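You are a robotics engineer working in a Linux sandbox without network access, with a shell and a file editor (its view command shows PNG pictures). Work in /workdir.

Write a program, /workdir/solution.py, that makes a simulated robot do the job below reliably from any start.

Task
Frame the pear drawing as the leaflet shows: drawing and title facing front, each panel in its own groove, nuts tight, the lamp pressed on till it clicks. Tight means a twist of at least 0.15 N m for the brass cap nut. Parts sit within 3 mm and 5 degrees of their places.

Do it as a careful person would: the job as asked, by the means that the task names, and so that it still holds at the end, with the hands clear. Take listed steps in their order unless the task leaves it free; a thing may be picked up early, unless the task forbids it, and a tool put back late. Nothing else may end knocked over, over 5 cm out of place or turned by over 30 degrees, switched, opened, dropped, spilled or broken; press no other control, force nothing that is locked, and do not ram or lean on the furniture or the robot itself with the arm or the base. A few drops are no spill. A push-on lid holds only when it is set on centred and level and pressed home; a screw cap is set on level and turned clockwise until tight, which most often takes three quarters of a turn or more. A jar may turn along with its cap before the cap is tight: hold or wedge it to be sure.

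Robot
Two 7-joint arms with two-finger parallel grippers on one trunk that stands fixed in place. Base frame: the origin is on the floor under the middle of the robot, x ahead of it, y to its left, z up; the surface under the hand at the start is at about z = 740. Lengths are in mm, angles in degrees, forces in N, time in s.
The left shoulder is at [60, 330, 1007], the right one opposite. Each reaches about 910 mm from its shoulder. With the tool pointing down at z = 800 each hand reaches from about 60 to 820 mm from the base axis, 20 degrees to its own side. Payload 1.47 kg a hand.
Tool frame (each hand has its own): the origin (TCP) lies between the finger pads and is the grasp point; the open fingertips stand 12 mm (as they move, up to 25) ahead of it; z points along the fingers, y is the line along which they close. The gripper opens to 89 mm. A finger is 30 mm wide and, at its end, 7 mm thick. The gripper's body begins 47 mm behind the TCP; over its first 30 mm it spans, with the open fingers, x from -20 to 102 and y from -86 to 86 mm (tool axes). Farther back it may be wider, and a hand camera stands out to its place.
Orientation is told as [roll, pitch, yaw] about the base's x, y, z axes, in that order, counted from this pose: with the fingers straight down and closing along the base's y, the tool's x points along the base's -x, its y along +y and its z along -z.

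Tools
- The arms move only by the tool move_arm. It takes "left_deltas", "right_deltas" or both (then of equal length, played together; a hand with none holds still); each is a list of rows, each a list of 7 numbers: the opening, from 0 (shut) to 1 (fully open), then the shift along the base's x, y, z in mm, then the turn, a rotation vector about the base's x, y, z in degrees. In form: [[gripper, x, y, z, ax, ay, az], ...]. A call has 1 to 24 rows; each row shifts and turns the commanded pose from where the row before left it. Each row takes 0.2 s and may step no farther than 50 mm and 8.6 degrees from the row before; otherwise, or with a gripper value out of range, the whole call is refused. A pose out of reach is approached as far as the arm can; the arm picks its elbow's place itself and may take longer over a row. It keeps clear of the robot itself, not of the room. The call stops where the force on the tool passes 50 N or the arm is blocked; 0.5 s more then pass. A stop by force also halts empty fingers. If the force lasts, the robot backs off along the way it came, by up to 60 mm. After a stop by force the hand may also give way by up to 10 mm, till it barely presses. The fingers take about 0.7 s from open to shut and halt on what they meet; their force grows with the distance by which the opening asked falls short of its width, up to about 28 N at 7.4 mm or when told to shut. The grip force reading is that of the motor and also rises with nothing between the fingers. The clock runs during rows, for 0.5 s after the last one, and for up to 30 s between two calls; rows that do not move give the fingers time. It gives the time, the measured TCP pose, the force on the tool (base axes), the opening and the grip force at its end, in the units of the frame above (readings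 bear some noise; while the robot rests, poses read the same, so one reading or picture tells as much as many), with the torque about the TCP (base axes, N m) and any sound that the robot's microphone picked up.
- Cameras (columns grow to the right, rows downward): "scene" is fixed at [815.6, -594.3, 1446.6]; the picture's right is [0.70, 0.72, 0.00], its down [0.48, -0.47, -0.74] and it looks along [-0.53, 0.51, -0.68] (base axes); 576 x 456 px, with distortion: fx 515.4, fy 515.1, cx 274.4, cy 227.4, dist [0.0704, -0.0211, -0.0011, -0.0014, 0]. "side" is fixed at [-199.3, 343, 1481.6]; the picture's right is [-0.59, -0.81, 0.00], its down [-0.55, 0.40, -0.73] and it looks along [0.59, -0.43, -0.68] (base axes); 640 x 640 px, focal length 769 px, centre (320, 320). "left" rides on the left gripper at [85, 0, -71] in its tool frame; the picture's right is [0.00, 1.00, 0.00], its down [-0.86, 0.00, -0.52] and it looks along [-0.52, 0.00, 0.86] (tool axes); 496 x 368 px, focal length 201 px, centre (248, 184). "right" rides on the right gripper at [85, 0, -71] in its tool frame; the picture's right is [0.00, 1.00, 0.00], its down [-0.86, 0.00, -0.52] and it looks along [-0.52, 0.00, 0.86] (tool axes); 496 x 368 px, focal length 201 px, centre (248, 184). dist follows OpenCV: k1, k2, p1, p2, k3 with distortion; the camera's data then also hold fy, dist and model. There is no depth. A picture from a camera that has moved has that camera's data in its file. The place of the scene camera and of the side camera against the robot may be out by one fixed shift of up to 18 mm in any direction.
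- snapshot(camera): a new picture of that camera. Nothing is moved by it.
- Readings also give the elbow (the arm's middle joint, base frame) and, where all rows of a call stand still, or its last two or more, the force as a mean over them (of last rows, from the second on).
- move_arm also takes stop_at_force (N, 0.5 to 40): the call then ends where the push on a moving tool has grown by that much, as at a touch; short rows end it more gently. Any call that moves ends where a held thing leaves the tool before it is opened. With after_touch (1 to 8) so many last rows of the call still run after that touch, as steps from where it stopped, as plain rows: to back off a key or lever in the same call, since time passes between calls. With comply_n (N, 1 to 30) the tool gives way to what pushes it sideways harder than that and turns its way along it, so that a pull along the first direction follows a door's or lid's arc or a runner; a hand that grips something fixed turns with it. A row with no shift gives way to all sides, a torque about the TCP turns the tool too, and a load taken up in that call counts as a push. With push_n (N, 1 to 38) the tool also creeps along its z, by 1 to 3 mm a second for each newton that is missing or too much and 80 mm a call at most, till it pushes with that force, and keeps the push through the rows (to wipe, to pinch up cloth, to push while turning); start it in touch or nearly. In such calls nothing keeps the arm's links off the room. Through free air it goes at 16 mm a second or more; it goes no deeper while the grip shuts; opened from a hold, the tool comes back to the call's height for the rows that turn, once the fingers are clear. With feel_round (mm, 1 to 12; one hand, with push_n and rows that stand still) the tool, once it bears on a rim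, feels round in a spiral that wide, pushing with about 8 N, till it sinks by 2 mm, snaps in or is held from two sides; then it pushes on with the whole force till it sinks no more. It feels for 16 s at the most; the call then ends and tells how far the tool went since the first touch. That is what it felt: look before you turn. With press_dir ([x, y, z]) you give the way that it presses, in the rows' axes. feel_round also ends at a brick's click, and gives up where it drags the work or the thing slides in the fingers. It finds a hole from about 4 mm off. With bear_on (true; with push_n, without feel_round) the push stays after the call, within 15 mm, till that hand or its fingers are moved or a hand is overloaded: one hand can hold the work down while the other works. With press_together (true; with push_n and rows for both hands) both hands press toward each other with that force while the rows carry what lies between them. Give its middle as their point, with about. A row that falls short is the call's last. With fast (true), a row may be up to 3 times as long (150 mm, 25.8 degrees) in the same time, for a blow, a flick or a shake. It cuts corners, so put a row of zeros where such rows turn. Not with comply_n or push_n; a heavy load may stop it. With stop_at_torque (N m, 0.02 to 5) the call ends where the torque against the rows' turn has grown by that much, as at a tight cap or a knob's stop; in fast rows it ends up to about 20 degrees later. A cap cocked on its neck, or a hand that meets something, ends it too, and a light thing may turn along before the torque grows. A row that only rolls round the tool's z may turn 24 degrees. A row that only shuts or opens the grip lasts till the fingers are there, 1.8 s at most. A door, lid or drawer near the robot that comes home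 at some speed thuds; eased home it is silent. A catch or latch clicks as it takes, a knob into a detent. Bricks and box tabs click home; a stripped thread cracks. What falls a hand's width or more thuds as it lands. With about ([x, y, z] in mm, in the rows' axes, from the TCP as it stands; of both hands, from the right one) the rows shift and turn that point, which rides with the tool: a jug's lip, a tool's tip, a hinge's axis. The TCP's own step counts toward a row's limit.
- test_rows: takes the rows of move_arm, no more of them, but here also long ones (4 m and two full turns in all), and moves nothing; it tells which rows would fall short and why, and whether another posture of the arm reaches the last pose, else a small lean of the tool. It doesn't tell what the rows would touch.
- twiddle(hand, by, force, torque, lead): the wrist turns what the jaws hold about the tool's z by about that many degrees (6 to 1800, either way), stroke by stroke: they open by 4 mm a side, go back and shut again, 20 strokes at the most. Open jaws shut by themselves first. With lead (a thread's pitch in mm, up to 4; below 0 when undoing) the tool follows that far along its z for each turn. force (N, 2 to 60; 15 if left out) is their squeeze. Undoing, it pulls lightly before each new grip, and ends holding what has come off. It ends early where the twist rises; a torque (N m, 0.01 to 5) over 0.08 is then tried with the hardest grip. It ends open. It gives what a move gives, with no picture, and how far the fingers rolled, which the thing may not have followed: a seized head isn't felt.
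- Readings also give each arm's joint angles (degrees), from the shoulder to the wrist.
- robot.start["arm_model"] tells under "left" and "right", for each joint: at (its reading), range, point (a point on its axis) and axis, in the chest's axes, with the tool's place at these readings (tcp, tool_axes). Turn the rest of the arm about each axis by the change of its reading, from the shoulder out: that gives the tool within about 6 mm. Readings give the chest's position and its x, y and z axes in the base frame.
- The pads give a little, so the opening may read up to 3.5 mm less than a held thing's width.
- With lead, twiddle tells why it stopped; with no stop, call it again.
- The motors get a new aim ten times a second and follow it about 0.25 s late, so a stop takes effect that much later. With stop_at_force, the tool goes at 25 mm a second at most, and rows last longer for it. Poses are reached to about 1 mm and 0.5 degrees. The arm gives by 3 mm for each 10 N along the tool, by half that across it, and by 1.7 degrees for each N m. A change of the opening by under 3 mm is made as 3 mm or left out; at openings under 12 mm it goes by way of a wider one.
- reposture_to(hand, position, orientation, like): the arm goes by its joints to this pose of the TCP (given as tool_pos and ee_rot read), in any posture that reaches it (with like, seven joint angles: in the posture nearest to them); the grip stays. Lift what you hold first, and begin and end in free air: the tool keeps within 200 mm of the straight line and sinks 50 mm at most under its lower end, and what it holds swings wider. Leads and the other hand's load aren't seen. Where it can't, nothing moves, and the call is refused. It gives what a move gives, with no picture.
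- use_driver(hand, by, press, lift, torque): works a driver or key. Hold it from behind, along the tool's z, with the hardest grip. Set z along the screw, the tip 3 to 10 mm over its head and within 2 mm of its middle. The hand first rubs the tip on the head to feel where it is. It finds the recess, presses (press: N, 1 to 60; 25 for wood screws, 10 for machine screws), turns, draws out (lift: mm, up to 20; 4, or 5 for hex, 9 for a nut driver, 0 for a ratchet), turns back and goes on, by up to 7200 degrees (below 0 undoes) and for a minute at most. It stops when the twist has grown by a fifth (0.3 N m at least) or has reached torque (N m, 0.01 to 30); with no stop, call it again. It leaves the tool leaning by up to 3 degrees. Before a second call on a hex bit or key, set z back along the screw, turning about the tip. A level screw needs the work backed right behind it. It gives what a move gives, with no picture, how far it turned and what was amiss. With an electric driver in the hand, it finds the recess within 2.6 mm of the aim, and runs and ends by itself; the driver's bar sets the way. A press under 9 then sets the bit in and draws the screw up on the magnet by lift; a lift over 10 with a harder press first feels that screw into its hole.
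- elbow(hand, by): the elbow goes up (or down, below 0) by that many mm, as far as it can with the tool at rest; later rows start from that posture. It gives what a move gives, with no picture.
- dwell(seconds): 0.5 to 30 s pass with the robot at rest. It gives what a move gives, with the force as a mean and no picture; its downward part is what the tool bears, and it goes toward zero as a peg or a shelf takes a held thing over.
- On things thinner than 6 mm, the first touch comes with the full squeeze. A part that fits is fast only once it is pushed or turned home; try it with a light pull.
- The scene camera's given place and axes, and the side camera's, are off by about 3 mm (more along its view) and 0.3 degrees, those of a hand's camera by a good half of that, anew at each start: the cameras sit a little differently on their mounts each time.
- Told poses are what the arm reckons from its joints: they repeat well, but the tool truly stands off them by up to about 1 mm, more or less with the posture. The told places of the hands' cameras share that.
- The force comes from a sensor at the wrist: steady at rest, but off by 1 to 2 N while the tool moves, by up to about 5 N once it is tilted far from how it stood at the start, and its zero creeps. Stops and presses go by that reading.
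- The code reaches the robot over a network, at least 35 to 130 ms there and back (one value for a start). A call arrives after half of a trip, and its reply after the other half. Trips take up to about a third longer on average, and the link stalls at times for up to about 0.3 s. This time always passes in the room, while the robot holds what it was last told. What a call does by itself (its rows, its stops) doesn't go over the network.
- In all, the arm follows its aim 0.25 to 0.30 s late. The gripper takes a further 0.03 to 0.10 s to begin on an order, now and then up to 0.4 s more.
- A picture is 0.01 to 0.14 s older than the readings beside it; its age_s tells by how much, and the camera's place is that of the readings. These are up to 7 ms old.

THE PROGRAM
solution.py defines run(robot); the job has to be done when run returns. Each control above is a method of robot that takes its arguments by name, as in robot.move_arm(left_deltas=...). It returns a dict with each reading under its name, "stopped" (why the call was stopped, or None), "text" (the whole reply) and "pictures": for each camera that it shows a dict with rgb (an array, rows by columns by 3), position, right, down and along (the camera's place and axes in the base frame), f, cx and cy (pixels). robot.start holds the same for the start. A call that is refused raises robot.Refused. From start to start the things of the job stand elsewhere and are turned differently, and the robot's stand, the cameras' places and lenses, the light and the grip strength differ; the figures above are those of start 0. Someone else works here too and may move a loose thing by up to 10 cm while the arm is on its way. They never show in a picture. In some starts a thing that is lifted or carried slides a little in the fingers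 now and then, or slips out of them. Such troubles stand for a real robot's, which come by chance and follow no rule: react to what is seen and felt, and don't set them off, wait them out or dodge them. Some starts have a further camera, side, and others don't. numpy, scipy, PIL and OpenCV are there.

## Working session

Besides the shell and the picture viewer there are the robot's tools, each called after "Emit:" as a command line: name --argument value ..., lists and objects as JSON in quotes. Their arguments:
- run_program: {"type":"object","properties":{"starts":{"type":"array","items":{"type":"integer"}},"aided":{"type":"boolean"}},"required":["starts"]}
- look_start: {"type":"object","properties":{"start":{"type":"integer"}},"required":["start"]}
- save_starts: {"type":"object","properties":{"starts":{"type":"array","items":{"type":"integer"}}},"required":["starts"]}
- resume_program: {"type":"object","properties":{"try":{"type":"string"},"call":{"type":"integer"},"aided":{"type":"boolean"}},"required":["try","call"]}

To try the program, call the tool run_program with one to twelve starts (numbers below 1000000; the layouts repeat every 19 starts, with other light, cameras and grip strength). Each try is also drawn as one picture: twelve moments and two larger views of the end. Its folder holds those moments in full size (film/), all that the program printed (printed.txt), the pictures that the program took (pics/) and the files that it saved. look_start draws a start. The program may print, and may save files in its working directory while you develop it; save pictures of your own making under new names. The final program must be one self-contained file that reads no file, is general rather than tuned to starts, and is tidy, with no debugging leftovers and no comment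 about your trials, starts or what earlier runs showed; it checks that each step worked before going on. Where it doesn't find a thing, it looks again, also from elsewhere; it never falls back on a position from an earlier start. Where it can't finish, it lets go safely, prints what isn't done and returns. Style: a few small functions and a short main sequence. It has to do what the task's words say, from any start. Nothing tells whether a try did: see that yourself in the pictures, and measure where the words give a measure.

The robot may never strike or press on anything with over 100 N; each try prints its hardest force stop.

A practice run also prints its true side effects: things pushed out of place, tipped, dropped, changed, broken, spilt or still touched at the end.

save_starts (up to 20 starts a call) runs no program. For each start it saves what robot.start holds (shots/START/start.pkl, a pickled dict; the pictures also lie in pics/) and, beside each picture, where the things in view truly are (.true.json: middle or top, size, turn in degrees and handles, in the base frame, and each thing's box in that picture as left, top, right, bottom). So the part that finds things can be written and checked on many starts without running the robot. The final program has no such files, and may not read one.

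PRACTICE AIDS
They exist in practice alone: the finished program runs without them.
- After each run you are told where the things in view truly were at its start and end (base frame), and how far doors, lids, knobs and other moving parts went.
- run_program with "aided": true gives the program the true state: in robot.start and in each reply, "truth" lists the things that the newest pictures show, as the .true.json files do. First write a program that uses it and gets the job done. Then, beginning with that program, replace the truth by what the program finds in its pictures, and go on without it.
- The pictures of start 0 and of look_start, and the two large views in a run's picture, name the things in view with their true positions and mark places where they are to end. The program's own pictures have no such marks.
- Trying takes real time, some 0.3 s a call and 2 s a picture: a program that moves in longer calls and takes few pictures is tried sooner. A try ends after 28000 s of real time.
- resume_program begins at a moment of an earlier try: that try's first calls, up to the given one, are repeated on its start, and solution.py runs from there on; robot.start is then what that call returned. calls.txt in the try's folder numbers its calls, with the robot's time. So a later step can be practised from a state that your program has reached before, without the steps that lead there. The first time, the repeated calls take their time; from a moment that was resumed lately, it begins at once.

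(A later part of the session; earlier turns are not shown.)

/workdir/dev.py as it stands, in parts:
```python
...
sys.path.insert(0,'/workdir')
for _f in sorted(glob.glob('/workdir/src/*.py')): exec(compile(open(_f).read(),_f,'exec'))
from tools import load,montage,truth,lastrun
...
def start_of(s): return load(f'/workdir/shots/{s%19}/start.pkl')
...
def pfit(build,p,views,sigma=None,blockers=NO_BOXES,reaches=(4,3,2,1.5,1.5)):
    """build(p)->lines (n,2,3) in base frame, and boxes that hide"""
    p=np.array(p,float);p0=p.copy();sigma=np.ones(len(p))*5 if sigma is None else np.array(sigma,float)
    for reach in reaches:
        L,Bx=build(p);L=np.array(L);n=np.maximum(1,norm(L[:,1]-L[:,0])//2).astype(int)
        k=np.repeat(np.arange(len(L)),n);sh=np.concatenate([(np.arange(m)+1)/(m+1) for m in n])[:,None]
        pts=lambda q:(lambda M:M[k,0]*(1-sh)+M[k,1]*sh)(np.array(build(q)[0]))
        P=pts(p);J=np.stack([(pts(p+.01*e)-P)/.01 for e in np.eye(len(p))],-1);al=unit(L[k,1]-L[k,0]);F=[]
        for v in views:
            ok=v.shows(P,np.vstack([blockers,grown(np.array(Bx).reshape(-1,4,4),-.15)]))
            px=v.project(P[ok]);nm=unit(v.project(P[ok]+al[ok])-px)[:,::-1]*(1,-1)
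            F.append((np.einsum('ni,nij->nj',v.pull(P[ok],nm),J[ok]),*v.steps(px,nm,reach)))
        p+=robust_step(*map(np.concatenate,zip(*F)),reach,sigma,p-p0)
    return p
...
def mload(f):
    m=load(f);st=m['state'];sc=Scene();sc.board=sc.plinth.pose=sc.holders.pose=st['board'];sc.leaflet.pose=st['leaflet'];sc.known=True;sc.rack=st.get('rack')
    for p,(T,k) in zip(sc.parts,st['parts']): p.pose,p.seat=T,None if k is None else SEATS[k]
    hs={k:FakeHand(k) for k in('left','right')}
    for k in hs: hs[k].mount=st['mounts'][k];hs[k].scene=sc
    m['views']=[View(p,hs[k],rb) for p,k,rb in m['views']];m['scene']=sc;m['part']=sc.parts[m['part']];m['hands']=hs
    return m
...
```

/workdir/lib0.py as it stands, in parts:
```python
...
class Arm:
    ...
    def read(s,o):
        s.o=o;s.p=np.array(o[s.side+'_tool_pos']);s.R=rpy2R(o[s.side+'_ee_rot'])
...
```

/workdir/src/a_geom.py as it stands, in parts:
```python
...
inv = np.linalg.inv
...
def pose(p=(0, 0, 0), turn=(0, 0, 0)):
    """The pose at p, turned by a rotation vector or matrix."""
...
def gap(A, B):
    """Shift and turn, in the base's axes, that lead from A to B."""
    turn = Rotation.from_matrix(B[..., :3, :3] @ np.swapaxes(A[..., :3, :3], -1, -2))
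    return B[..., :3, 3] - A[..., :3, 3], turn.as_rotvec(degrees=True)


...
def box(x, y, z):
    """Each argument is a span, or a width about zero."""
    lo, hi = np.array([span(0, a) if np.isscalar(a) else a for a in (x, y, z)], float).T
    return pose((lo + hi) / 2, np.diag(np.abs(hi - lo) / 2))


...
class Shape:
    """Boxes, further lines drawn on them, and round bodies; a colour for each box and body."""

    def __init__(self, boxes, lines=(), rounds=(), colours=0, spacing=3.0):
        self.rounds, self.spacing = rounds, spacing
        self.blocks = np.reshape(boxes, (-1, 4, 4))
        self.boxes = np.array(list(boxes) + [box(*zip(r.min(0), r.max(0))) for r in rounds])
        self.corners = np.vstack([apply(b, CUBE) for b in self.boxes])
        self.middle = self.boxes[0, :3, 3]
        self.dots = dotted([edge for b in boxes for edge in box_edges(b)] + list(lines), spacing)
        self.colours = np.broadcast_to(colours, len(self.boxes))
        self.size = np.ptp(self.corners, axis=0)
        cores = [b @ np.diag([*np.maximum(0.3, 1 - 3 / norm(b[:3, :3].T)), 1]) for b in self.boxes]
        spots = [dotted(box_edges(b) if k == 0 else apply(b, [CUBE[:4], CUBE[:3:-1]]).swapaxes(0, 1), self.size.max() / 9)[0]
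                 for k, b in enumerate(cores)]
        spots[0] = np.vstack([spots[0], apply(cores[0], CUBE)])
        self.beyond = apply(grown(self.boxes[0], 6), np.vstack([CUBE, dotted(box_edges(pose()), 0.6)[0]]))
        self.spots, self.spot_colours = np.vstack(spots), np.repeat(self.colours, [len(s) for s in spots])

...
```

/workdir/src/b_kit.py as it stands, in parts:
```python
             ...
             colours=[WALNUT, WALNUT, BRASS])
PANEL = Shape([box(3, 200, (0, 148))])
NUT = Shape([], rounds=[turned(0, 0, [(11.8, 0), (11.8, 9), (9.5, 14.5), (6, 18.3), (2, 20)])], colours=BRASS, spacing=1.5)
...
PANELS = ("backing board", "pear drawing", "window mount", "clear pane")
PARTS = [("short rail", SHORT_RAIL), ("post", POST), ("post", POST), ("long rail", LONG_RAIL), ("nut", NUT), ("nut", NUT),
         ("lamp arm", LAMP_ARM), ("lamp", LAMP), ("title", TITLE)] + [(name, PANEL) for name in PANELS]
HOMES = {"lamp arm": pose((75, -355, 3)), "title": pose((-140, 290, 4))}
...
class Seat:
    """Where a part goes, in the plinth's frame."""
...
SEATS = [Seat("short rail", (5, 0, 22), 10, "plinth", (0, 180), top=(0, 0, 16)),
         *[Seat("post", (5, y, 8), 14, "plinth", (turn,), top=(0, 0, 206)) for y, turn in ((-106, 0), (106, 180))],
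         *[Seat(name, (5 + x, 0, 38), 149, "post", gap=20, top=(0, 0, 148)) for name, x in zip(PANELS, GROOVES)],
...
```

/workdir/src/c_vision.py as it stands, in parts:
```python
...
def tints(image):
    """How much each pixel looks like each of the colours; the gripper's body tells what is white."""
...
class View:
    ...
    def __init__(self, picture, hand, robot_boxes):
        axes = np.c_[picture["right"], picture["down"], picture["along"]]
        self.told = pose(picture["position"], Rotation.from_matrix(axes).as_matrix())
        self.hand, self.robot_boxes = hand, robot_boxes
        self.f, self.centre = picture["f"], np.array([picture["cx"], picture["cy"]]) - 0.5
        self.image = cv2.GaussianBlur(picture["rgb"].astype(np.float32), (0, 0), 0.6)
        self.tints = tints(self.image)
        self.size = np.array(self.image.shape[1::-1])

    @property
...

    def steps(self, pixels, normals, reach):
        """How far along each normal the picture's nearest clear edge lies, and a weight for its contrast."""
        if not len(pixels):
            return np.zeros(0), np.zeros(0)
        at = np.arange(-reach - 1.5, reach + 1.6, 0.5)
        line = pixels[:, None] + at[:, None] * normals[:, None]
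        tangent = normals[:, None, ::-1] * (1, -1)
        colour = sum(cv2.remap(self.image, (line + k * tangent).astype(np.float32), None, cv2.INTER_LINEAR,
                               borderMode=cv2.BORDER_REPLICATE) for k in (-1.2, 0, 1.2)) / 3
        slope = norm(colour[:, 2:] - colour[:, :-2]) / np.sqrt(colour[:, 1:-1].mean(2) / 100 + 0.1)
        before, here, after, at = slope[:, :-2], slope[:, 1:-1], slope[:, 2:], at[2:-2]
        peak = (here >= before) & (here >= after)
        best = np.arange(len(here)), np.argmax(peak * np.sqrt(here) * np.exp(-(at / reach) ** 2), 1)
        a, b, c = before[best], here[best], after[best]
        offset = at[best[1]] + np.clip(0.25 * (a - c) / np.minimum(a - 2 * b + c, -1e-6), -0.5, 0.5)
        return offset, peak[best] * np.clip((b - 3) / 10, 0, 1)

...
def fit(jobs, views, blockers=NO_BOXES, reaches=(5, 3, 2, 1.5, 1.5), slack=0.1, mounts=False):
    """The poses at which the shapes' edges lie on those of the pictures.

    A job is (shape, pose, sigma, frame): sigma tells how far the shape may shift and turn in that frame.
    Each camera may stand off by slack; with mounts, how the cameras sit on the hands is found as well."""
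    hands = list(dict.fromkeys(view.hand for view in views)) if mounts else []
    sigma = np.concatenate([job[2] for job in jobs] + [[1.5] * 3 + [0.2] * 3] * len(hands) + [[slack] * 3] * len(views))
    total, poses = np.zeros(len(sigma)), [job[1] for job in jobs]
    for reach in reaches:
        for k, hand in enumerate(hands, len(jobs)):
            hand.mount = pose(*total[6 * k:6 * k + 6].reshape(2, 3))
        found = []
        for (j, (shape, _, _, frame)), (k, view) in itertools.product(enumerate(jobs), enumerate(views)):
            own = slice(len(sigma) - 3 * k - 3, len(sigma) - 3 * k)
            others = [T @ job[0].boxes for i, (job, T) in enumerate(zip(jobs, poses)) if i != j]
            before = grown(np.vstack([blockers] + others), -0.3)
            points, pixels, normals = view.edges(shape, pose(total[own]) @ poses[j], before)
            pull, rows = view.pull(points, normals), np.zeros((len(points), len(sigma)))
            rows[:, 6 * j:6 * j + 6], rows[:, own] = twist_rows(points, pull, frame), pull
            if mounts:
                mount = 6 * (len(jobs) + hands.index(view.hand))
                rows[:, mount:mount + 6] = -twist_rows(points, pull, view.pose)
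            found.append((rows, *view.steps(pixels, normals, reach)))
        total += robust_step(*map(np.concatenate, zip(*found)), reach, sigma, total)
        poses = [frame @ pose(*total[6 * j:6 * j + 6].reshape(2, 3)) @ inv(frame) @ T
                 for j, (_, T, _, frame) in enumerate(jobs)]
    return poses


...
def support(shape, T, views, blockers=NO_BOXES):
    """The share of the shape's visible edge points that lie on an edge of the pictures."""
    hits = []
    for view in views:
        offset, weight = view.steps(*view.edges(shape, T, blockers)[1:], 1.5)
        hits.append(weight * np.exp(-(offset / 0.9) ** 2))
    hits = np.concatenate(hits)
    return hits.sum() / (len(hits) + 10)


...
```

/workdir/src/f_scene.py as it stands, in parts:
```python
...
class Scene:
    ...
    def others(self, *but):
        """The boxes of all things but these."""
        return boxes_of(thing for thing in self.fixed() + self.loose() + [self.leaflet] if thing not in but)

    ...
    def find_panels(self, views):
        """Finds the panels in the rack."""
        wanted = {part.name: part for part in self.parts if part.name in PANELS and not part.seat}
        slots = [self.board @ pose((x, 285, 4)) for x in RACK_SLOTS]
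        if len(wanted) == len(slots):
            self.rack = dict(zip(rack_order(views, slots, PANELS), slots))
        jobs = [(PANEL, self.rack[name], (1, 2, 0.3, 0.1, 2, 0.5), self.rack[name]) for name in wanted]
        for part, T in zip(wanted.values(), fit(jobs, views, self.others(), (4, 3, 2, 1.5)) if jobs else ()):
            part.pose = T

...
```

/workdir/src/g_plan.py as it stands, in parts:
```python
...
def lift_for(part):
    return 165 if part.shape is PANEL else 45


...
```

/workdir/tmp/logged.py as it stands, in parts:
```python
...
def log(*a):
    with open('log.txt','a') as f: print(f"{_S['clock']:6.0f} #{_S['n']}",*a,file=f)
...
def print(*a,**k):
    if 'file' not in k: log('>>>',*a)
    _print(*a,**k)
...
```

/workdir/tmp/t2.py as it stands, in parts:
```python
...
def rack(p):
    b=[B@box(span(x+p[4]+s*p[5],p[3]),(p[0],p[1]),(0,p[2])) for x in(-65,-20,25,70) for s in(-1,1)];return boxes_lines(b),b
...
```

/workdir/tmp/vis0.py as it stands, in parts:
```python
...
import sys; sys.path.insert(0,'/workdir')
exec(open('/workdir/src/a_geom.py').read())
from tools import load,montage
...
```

View /workdir/tmp/m1.png

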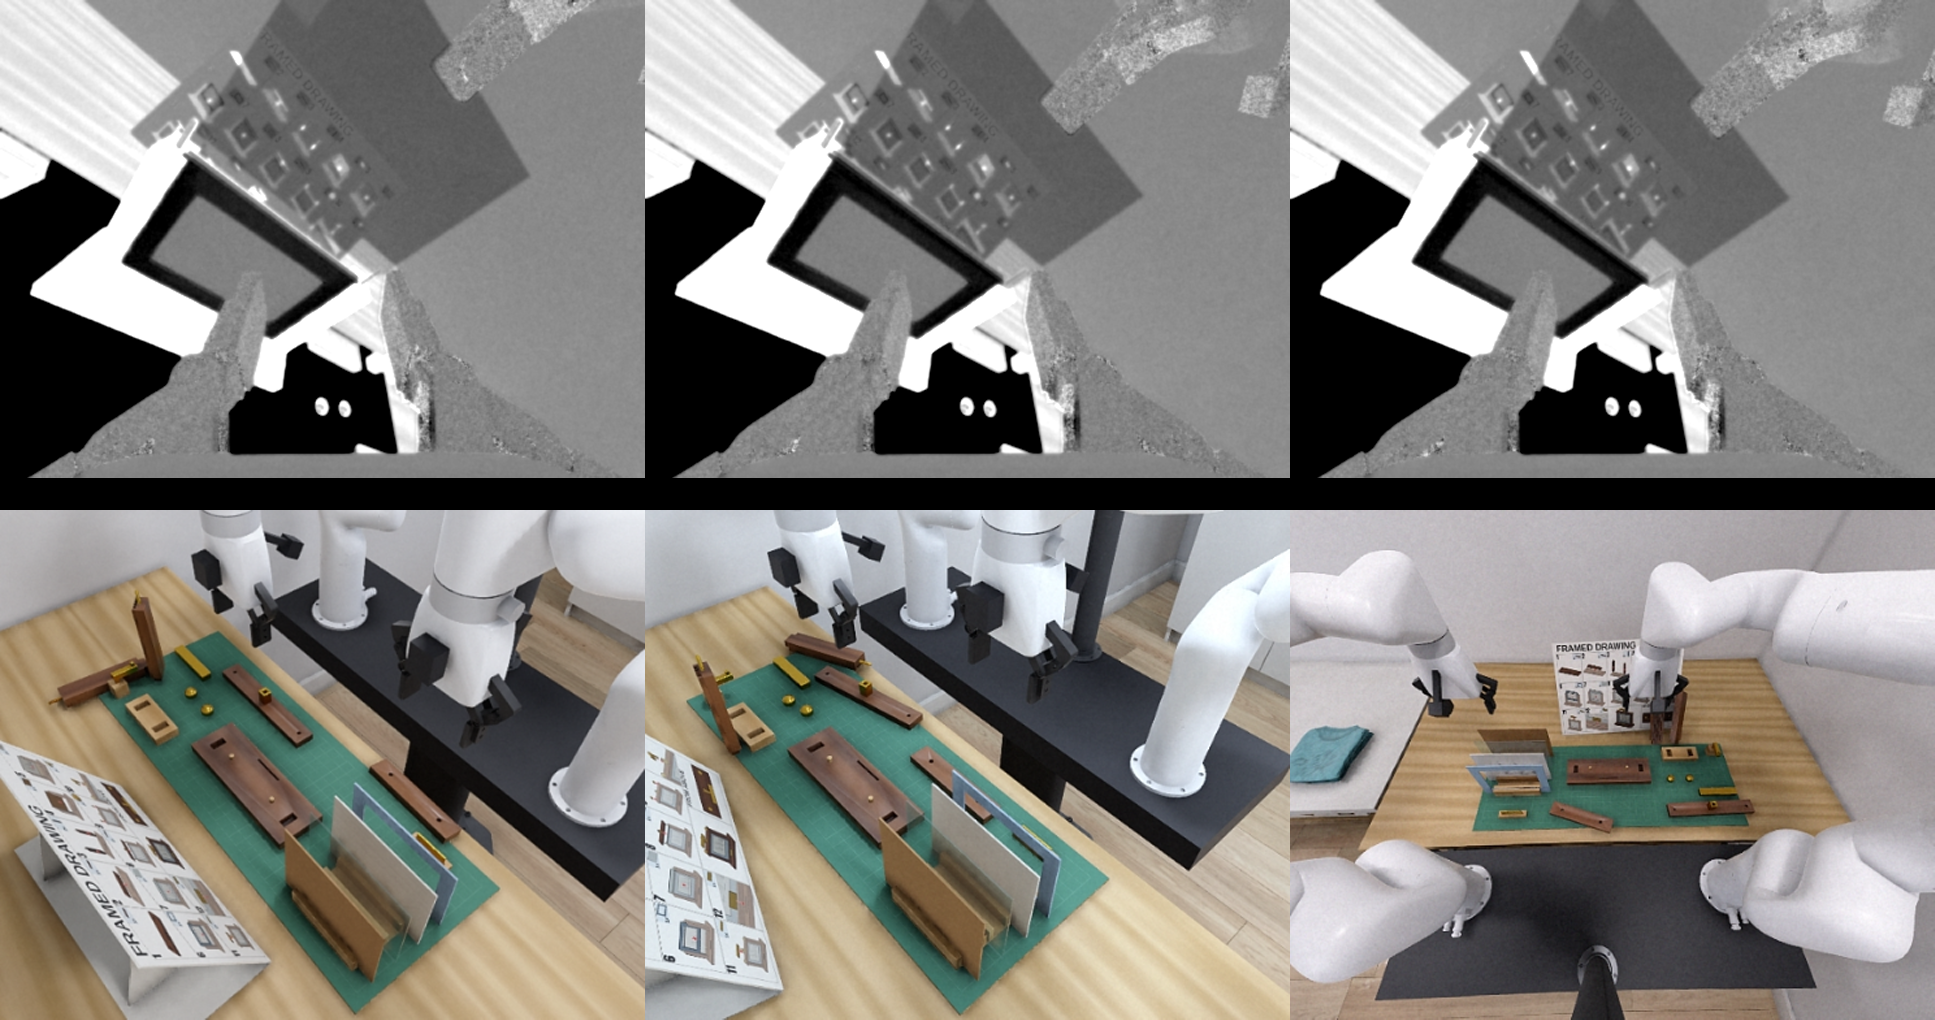

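```bash
cd /workdir; python - <<'E'
exec(open('/workdir/dev.py').read())
for s,px in ((9,(275,405)),(6,((1078-645)/1.3/496*576,(655-510)/1.3/392*456))):
    c=start_of(s)['pictures']['scene'];d=np.array(c['along'])+np.array(c['right'])*(px[0]-c['cx'])/c['f']+np.array(c['down'])*(px[1]-c['cy'])/c['f']
    print(c['position']+d*(740-c['position'][2])/d[2])
E
python - <<'E'
def sub(f,*pairs):
    s=open('/workdir/src/'+f).read()
    for a,b in zip(pairs[::2],pairs[1::2]):
        assert a in s,(f,a)
        s=s.replace(a,b)
    open('/workdir/src/'+f,'w').write(s)
import inspect
open('/workdir/ed.py','w').write('''def sub(f,*pairs):
    s=open('/workdir/src/'+f).read()
    for a,b in zip(pairs[::2],pairs[1::2]):
        assert a in s,(f,a)
        s=s.replace(a,b)
    open('/workdir/src/'+f,'w').write(s)
def between(f,a,b,new):
    s=open('/workdir/src/'+f).read();i=s.index(a);j=s.index(b,i+1) if b else len(s)
    open('/workdir/src/'+f,'w').write(s[:i]+new+s[j:])
''')
sub('a_geom.py','colours=0, spacing=3.0):\n        self.rounds, self.spacing = rounds, spacing','colours=0, spacing=3.0, clear=False):\n        self.rounds, self.spacing, self.clear = rounds, spacing, clear')
sub('b_kit.py','PANEL = Shape([box(3, 200, (0, 148))])','PANEL, PANE = [Shape([box(3, 200, (0, 148))], clear=clear) for clear in (False, True)]',
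 '[(name, PANEL) for name in PANELS]','list(zip(PANELS, (PANEL, PANEL, PANEL, PANE)))',
 'Seat("post", (5, y, 8), 14,','Seat("post", (5, y, 8), 16,','for y, turn in ((-106, 0), (106, 180))','for y, turn in ((-106.4, 0), (106.4, 180))')
sub('c_vision.py','''        self.tints = tints(self.image)
''','''        self.tints = tints(self.image)
        self.hue = 100 + 300 * np.log((self.image[..., :1] + 20) / (self.image[..., 1:2] + 20)) * np.float32([1, -1, 0])
''','''    def steps(self, pixels, normals, reach):
        """How far along each normal the picture's nearest clear edge lies, and a weight for its contrast."""''','''    def steps(self, pixels, normals, reach, clear):
        """How far along each normal the picture's nearest edge lies, and a weight for its contrast.

        A clear thing only changes the hue of what is behind it."""''',
 'cv2.remap(self.image, (line','cv2.remap(self.hue if clear else self.image, (line',
 'view.steps(pixels, normals, reach)','view.steps(pixels, normals, reach, shape.clear)',
 'blockers)[1:], 1.5)','blockers)[1:], 1.5, shape.clear)')
sub('f_scene.py','jobs = [(PANEL, self.rack[name], (1, 2, 0.3, 0.1, 2, 0.5), self.rack[name]) for name in wanted]','jobs = [(part.shape, self.rack[name], (1, 2, 0.3, 0.1, 2, 0.5), self.rack[name]) for name, part in wanted.items()]')
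sub('g_plan.py','165 if part.shape is PANEL else','165 if part.name in PANELS else')
E
sed -i 's/\*v.steps(px,nm,reach)/*v.steps(px,nm,reach,False)/' dev.py
cat > tmp/v2.py <<'E'
exec(open('/workdir/dev.py').read())
for n in (377,380,383,386,389,392,395,398,401):
    m=mload(f'runs/024_start6/m{n}.pk');p=m['part'];sc=m['scene'];b=sc.others(p)
    if n==377: H=inv(m['frame'])@m['guesses'][0]
    G=m['frame']@H
    for d in (pose(),pose(5*X),pose(-5*Z),pose(turn=4*Y)):
        T=fit([(p.shape,m['frame']@d@H,(3,1,3,.25,3,.25),m['frame'])],m['views'],b,(5,3,2,1.5),.5)[0]
        print(n,np.r_[gap(G,T)].round(1),[round(support(p.shape,T,[v],b),2) for v in m['views']],end=' | ') if n<390 or not d[:3,3].any() else 0
    print()
E
python tmp/v2.py | sed 's/np.float..//g'
```

```text
[-97.25  -1.63 740.  ]
[-94.57   0.31 740.  ]
377 [-0.3  0.6 -0.1  0.3  0.2 -0. ] [(0.23), (0.33)] | 377 [-0.2  0.6 -0.1  0.4  0.1 -0. ] [(0.23), (0.32)] | 377 [ 0.1  0.8  4.1  0.3  0.1 -0.1] [(0.24), (0.15)] | 377 [-0.1  0.5 -0.1  0.3  0.1 -0. ] [(0.22), (0.32)] | 
380 [-0.3 -0.   0.7  0.2  0.1 -0.1] [(0.29), (0.32)] | 380 [-0.1 -3.3 -1.  -1.   0.1 -0.1] [(0.44), (0.18)] | 380 [-0.5  2.2  2.6  1.5  0.2  0. ] [(0.62), (0.35)] | 380 [ 0.1 -5.1 -1.  -1.8  0.1 -0.1] [(0.42), (0.16)] | 
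383 [-0.5 -1.9  0.7 -0.6  0.1 -0.1] [(0.31), (0.29)] | 383 [-0.5 -2.   0.6 -0.6  0.1  0.1] [(0.3), (0.29)] | 383 [-0.1 -1.2  8.1 -0.2  0.  -0. ] [(0.38), (0.29)] | 383 [-0.6 -2.   0.7 -0.7  0.1  0.1] [(0.32), (0.29)] | 
386 [-0.2 -1.9  0.8 -0.4 -0.   0.2] [(0.37), (0.36)] | 386 [-0.2 -1.8  0.7 -0.2 -0.   0.2] [(0.43), (0.35)] | 386 [-0.4 -1.9  1.  -0.4  0.   0.2] [(0.4), (0.36)] | 386 [-0.2 -3.  -0.6 -1.1 -0.1  0.2] [(0.31), (0.37)] | 
389 [ 0.7 -1.3  0.8 -0.4 -0.  -0.1] [(0.22), (0.39)] | 389 [ 0.7 -1.3  1.1 -0.2  0.  -0. ] [(0.33), (0.38)] | 389 [-0.5  2.2  2.7  1.4  0.  -0.1] [(0.31), (0.32)] | 389 [ 0.8 -6.9 -1.3 -2.7  0.  -0. ] [(0.38), (0.21)] | 
392 [-0.3 -4.3  1.  -1.8  0.1 -0.1] [(0.25), (0.26)] | 392 [-0.3 -4.4  1.  -1.8  0.1 -0.1] [(0.25), (0.26)] | 
395 [-0.2 -4.6  0.9 -1.7 -0.  -0. ] [(0.31), (0.25)] | 395 [ 0.3 -7.6  2.2 -3.  -0.1 -0.1] [(0.36), (0.19)] | 
398 [-0.3 -4.8  0.7 -1.8  0.1 -0.1] [(0.27), (0.29)] | 398 [-0.3 -4.8  0.7 -1.8  0.1 -0.1] [(0.26), (0.28)] | 
401 [ 0.7 -1.6  1.7 -0.5 -0.1  0.2] [(0.35), (0.11)] | 401 [  0.6 -10.   -1.2  -3.6  -0.1   0.2] [(0.34), (0.07)] | 
```

```bash
cd /workdir && wc -l src/*.py && cat src/a_geom.py src/b_kit.py
```

```text
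  221 src/a_geom.py
   87 src/b_kit.py
  298 src/c_vision.py
   94 src/d_arm.py
  182 src/e_hand.py
  147 src/f_scene.py
  183 src/g_plan.py
  198 src/h_work.py
 1410 total
"""Frames the pear drawing: plinth, rail, posts, four panels, top rail, nuts, lamp arm, lamp, title.

Each part is found in the hand cameras' pictures by its known shape, gripped where the hand is free
both at its start and at its place, measured again in the fingers, and then felt into its seat.
Lengths are in mm, angles in degrees; poses are 4 x 4 matrices in the base frame.
"""
import copy
import functools
import itertools
from dataclasses import dataclass

import cv2
import numpy as np
from scipy.spatial.transform import Rotation


class Trouble(Exception):
    """A step did not go as it should."""


class NoWay(Trouble):
    """A hand has no free way to where it should go."""


# ---------------------------------------------------------------- poses

X, Y, Z = np.eye(3)
inv = np.linalg.inv
RANDOM = np.random.default_rng(0)


def pose(p=(0, 0, 0), turn=(0, 0, 0)):
    """The pose at p, turned by a rotation vector or matrix."""
    T = np.eye(4)
    turn = np.asarray(turn, float)
    T[:3, :3] = turn if turn.ndim == 2 else cv2.Rodrigues(np.radians(turn))[0]
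    T[:3, 3] = p
    return T


def aimed(p, z, y):
    """The pose at p with this z axis, and its y axis as near to y as it can be."""
    z = unit(np.asarray(z, float))
    x = unit(np.cross(y, z))
    return pose(p, np.c_[x, np.cross(z, x), z])


def raised(T, by):
    return pose(by * Z) @ T


def apply(T, points):
    points = np.asarray(points, float) @ np.swapaxes(T[..., :3, :3], -1, -2)
    return points + (T[:3, 3] if T.ndim == 2 else T[..., None, :3, 3])


def gap(A, B):
    """Shift and turn, in the base's axes, that lead from A to B."""
    turn = Rotation.from_matrix(B[..., :3, :3] @ np.swapaxes(A[..., :3, :3], -1, -2))
    return B[..., :3, 3] - A[..., :3, 3], turn.as_rotvec(degrees=True)


def norm(v):
    return np.linalg.norm(v, axis=-1)


def unit(v):
    return v / (norm(v)[..., None] + 1e-9)


def angle(a, b):
    return np.degrees(np.arccos(np.clip((unit(a) * unit(b)).sum(-1), -1, 1)))


# ---------------------------------------------------------------- boxes, as matrices that map the cube [-1, 1]^3

CUBE = np.array(list(itertools.product((-1, 1), repeat=3)), float)
SIDE_PAIRS = np.array(list(itertools.combinations(range(6), 2))).T
NO_BOXES = np.zeros((0, 4, 4))


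def span(middle, width):
    return middle - width / 2, middle + width / 2


def box(x, y, z):
    """Each argument is a span, or a width about zero."""
    lo, hi = np.array([span(0, a) if np.isscalar(a) else a for a in (x, y, z)], float).T
    return pose((lo + hi) / 2, np.diag(np.abs(hi - lo) / 2))


def grown(boxes, by):
    boxes = np.array(boxes)
    boxes[..., :3, :3] *= 1 + by / np.linalg.norm(boxes[..., :3, :3], axis=-2, keepdims=True)
    return boxes


def bounds(boxes, margin):
    spread = np.abs(boxes[..., :3, :3]).sum(-1) + margin
    return boxes[..., :3, 3] - spread, boxes[..., :3, 3] + spread


def separation(sets, boxes, reach=40.0):
    """For each set of boxes (n x m), its distance from the other boxes: below 0 inside, at most reach."""
    (low, high), (begin, end) = bounds(sets, reach), bounds(boxes, 0)
    near = np.flatnonzero(((begin < high.max((0, 1), initial=-1e9)) & (end > low.min((0, 1), initial=1e9))).all(-1))
    n, m, k = np.nonzero(np.all([(begin[near, j] < high[..., j, None]) & (end[near, j] > low[..., j, None]) for j in range(3)], 0))
    a, b = sets[n, m, :3], boxes[near[k], :3]
    sides = np.concatenate([a[..., :3], b[..., :3]], 2)
    axes = unit(np.cross(sides[..., SIDE_PAIRS[0]], sides[..., SIDE_PAIRS[1]], axis=1).transpose(0, 2, 1) + 1e-3)
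    gaps = np.abs(axes @ (a - b)[..., 3:])[..., 0] - np.abs(axes @ sides).sum(2)
    least = np.full(len(sets), reach)
    np.minimum.at(least, n, gaps.max(1, initial=-1e9))
    return least


def in_boxes(points, boxes):
    """The points in the coordinates of each box (boxes x 3 x points)."""
    return (inv(boxes) @ np.c_[points, np.ones(len(points))].T)[:, :3]


def within(points, boxes):
    return (np.abs(in_boxes(points, boxes)) < 1).all(1).any(0)


def first_hit(eye, points, boxes):
    """The share of the way from eye to each point at which a box is met (inf where none is)."""
    local = in_boxes(np.vstack([points, eye]), boxes).astype(np.float32)
    start, ray = local[..., -1:], local[..., :-1] - local[..., -1:]
    ray[ray == 0] = 1e-9
    middle, half = -start / ray, np.abs(1 / ray)
    enter, leave = (middle - half).max(1), (middle + half).min(1)
    return np.where((enter < leave) & (leave > 0), enter, np.inf).min(0, initial=np.inf)


def hidden(points, eye, boxes):
    return first_hit(eye, points, boxes) < 1


def box_edges(b):
    pairs = [(p, q) for p, q in itertools.combinations(CUBE, 2) if np.count_nonzero(p - q) == 1]
    return list(apply(b, pairs))


def rim(x, y, z):
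    """The four edges of a level rectangle."""
    return [edge for edge in box_edges(box(x, y, (z - 1, z))) if edge[:, 2].min() > z - 0.5]


def circle(x, y, z, radius, sides=16):
    a = np.linspace(0, 2 * np.pi, sides, endpoint=False)
    return np.c_[x + radius * np.cos(a), y + radius * np.sin(a), np.full(sides, z)]


def loop(points):
    return list(np.stack([points, np.roll(points, 1, 0)], 1))


def turned(x, y, profile):
    """Points on an upright turned body; the profile lists (radius, z)."""
    return np.vstack([circle(x, y, z, radius, 24) for radius, z in profile])


def dotted(lines, spacing):
    """Points spaced along the lines, and the lines' directions there."""
    lines = np.reshape(lines, (-1, 2, 3))
    along = lines[:, 1] - lines[:, 0]
    counts = np.maximum(1, norm(along) // spacing).astype(int)
    k = np.repeat(np.arange(len(lines)), counts)
    share = (np.arange(len(k)) - np.repeat(np.cumsum(counts) - counts, counts) + 1) / (counts[k] + 1)
    return lines[k, 0] + share[:, None] * along[k], unit(along[k])


class Shape:
    """Boxes, further lines drawn on them, and round bodies; a colour for each box and body."""

    def __init__(self, boxes, lines=(), rounds=(), colours=0, spacing=3.0, clear=False):
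        self.rounds, self.spacing, self.clear = rounds, spacing, clear
        self.blocks = np.reshape(boxes, (-1, 4, 4))
        self.boxes = np.array(list(boxes) + [box(*zip(r.min(0), r.max(0))) for r in rounds])
        self.corners = np.vstack([apply(b, CUBE) for b in self.boxes])
        self.middle = self.boxes[0, :3, 3]
        self.dots = dotted([edge for b in boxes for edge in box_edges(b)] + list(lines), spacing)
        self.colours = np.broadcast_to(colours, len(self.boxes))
        self.size = np.ptp(self.corners, axis=0)
        cores = [b @ np.diag([*np.maximum(0.3, 1 - 3 / norm(b[:3, :3].T)), 1]) for b in self.boxes]
        spots = [dotted(box_edges(b) if k == 0 else apply(b, [CUBE[:4], CUBE[:3:-1]]).swapaxes(0, 1), self.size.max() / 9)[0]
                 for k, b in enumerate(cores)]
        spots[0] = np.vstack([spots[0], apply(cores[0], CUBE)])
        self.beyond = apply(grown(self.boxes[0], 6), np.vstack([CUBE, dotted(box_edges(pose()), 0.6)[0]]))
        self.spots, self.spot_colours = np.vstack(spots), np.repeat(self.colours, [len(s) for s in spots])

    def outline(self, eye):
        """Points on the edges that show from eye, and the edges' directions."""
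        lines = []
        for points in self.rounds:
            seen = apply(inv(aimed(eye, points.mean(0) - eye, (0.3, 0.5, 0.7))), points)
            hull = cv2.convexHull((1000 * seen[:, :2] / seen[:, 2:]).astype(np.float32), returnPoints=False)
            lines += loop(points[hull[:, 0]])
        points, along = map(np.vstack, zip(self.dots, dotted(lines, self.spacing)))
        seen = ~hidden(points, eye, grown(self.blocks, -0.15))
        return points[seen], along[seen]


class Thing:
    """A shape with a name, a pose (None while it isn't known) and the seat that it has been put in."""

    def __init__(self, name, shape, at=None):
        self.name, self.shape, self.pose, self.seat = name, shape, at, None

    @property
    def boxes(self):
        return self.pose @ self.shape.boxes

    @property
    def middle(self):
        return apply(self.pose, self.shape.middle)


def boxes_of(things):
    return np.vstack([NO_BOXES] + [thing.boxes for thing in things if thing.pose is not None])


# ---------------------------------------------------------------- the kit's shapes

WALNUT, BRASS, PAPER, BLUE, BROWN, GREEN = range(6)

# The plinth's frame (middle of its underside, x toward the back) is the frame of the whole board.
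DOWELS = [turned(5, y, [(4, 22), (4, 31)]) for y in (-60, 60)]
PLINTH = Shape([box(90, 270, (0, 22))], rim(span(5, 28), span(106, 14), 22) + rim(span(5, 28), span(-106, 14), 22)
               + rim(span(-31, 4), 61, 22), DOWELS, [WALNUT, BRASS, BRASS])
MAT = Shape([box((-185, 115), 800, (-6, 0))], spacing=6)
TABLE = box((-500, 700), 1800, (-100, -6))
WALLS = np.array([box(3000, (-800, -685), (0, 1500)), box((585, 700), 3000, (0, 1500)), box((100, 700), (700, 1200), (0, 250))])
RACK_SLOTS = (70, 25, -20, -65)
HOLDERS = Shape([box((-76, 81), span(285, 140), (0, 30)), box(span(-140, 20), span(290, 80), (0, 12)),
                 box(span(65, 49), span(-245, 116), (0, 19)), box(span(75, 28), span(-355, 28), (0, 30))])
LEAFLET = Shape([pose((-96, 0, 4), (0, 30, 0)) @ box((0, 2), 420, (0, 296)), box(194, 420, (0, 3))],
                colours=PAPER, spacing=8)

SHORT_RAIL = Shape([box(40, 189, (0, 16))], loop(circle(0, 60, 16, 4.3, 8)) + loop(circle(0, -60, 16, 4.3, 8)))
LONG_RAIL = Shape([box(40, 248, (0, 16)), box(18, 18, (16, 42))],
                  loop(circle(0, 106, 16, 3.2, 8)) + loop(circle(0, -106, 16, 3.2, 8)), colours=[WALNUT, BRASS])
# A post stands on its tenon, with its grooves toward +y.
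GROOVES = (11.25, 3.75, -3.75, -11.25)
POST = Shape([box(40, 22, (14, 179)), box(27.4, 13.4, (0, 14))], rounds=[turned(0, 0, [(2.5, 179), (2.5, 206)])],
             colours=[WALNUT, WALNUT, BRASS])
PANEL, PANE = [Shape([box(3, 200, (0, 148))], clear=clear) for clear in (False, True)]
NUT = Shape([], rounds=[turned(0, 0, [(11.8, 0), (11.8, 9), (9.5, 14.5), (6, 18.3), (2, 20)])], colours=BRASS, spacing=1.5)
LAMP_ARM = Shape([box((-45, 6), 12, (37, 49)), box(8, 8, (0, 37)), box(span(-39, 6), 6, (49, 57))], colours=BRASS, spacing=1.5)
LAMP = Shape([box(22, 110, (0, 16))], colours=BRASS, spacing=2)
TITLE = Shape([box(3, 60, (0, 26))], colours=BRASS, spacing=1.5)

PANELS = ("backing board", "pear drawing", "window mount", "clear pane")
PARTS = [("short rail", SHORT_RAIL), ("post", POST), ("post", POST), ("long rail", LONG_RAIL), ("nut", NUT), ("nut", NUT),
         ("lamp arm", LAMP_ARM), ("lamp", LAMP), ("title", TITLE)] + list(zip(PANELS, (PANEL, PANEL, PANEL, PANE)))
HOMES = {"lamp arm": pose((75, -355, 3)), "title": pose((-140, 290, 4))}


@dataclass(eq=False)
class Seat:
    """Where a part goes, in the plinth's frame."""
    name: str
    at: tuple
    depth: float  # how far the part goes in from where it would first meet a rim
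    on: str  # what it goes into
    turns: tuple = (0,)  # the turns about z at which it fits
    gap: float = 0  # how far above the seat the fingers let go
    top: tuple = (0, 0, 0)  # where it is pressed, in its own frame

    def poses(self, plinth):
        return [plinth @ pose(self.at, turn * Z) for turn in self.turns]


# In the leaflet's order.
SEATS = [Seat("short rail", (5, 0, 22), 10, "plinth", (0, 180), top=(0, 0, 16)),
         *[Seat("post", (5, y, 8), 16, "plinth", (turn,), top=(0, 0, 206)) for y, turn in ((-106.4, 0), (106.4, 180))],
         *[Seat(name, (5 + x, 0, 38), 149, "post", gap=20, top=(0, 0, 148)) for name, x in zip(PANELS, GROOVES)],
         Seat("long rail", (5, 0, 187), 27, "post", (0, 180), top=(0, 0, 42)),
         *[Seat("nut", (5, y, 203), 11, "post", tuple(range(0, 360, 30)), gap=6) for y in (-106, 106)],
         Seat("lamp arm", (5, 0, 203), 26, "long rail", top=(0, 0, 49)),
         Seat("lamp", (-34, 0, 252), 8, "lamp arm", (0, 180), top=(0, 0, 16)),
         Seat("title", (-31, 0, 14), 8, "plinth", top=(0, 0, 26))]


# ---------------------------------------------------------------- the hand's shape (tool frame)

FULL_OPENING = 88.7
CAMERA = aimed((85, 0, -71), (-0.515, 0, 0.857), (-0.857, 0, -0.515))
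CAMERA_BOXES = np.array([box((68, 110), 36, (-112, -62)), box((36, 72), 18, (-140, -96))])


def fingertip(width):
    """How far the fingertips stand ahead of the TCP."""
    return np.sqrt(55 ** 2 - (width / 2 - 9) ** 2) - 30


def gripper_boxes(width):
    w, tip = width / 2, fingertip(width)
    finger = [box(30, (w, w + 7), (tip - 38, tip)), box(18, (w + 7, w + 12), (tip - 38, tip - 7)),
              box(34, (w + 2, w + 23), (tip - 54, tip - 36)), box(30, (w + 5, w + 34), (tip - 68, tip - 52)),
              box(24, (w + 10, w / 2 + 64), (-92, tip - 66))]
    body = [box(54, 104, (-90, -47)), box(76, 104, (-150, -90)), box((-58, -30), 34, (-130, -88))]
    return np.concatenate([finger, np.diag([1, -1, 1, 1]) @ finger, body])


def hand_boxes(width):
    return np.concatenate([gripper_boxes(width), CAMERA_BOXES])
```

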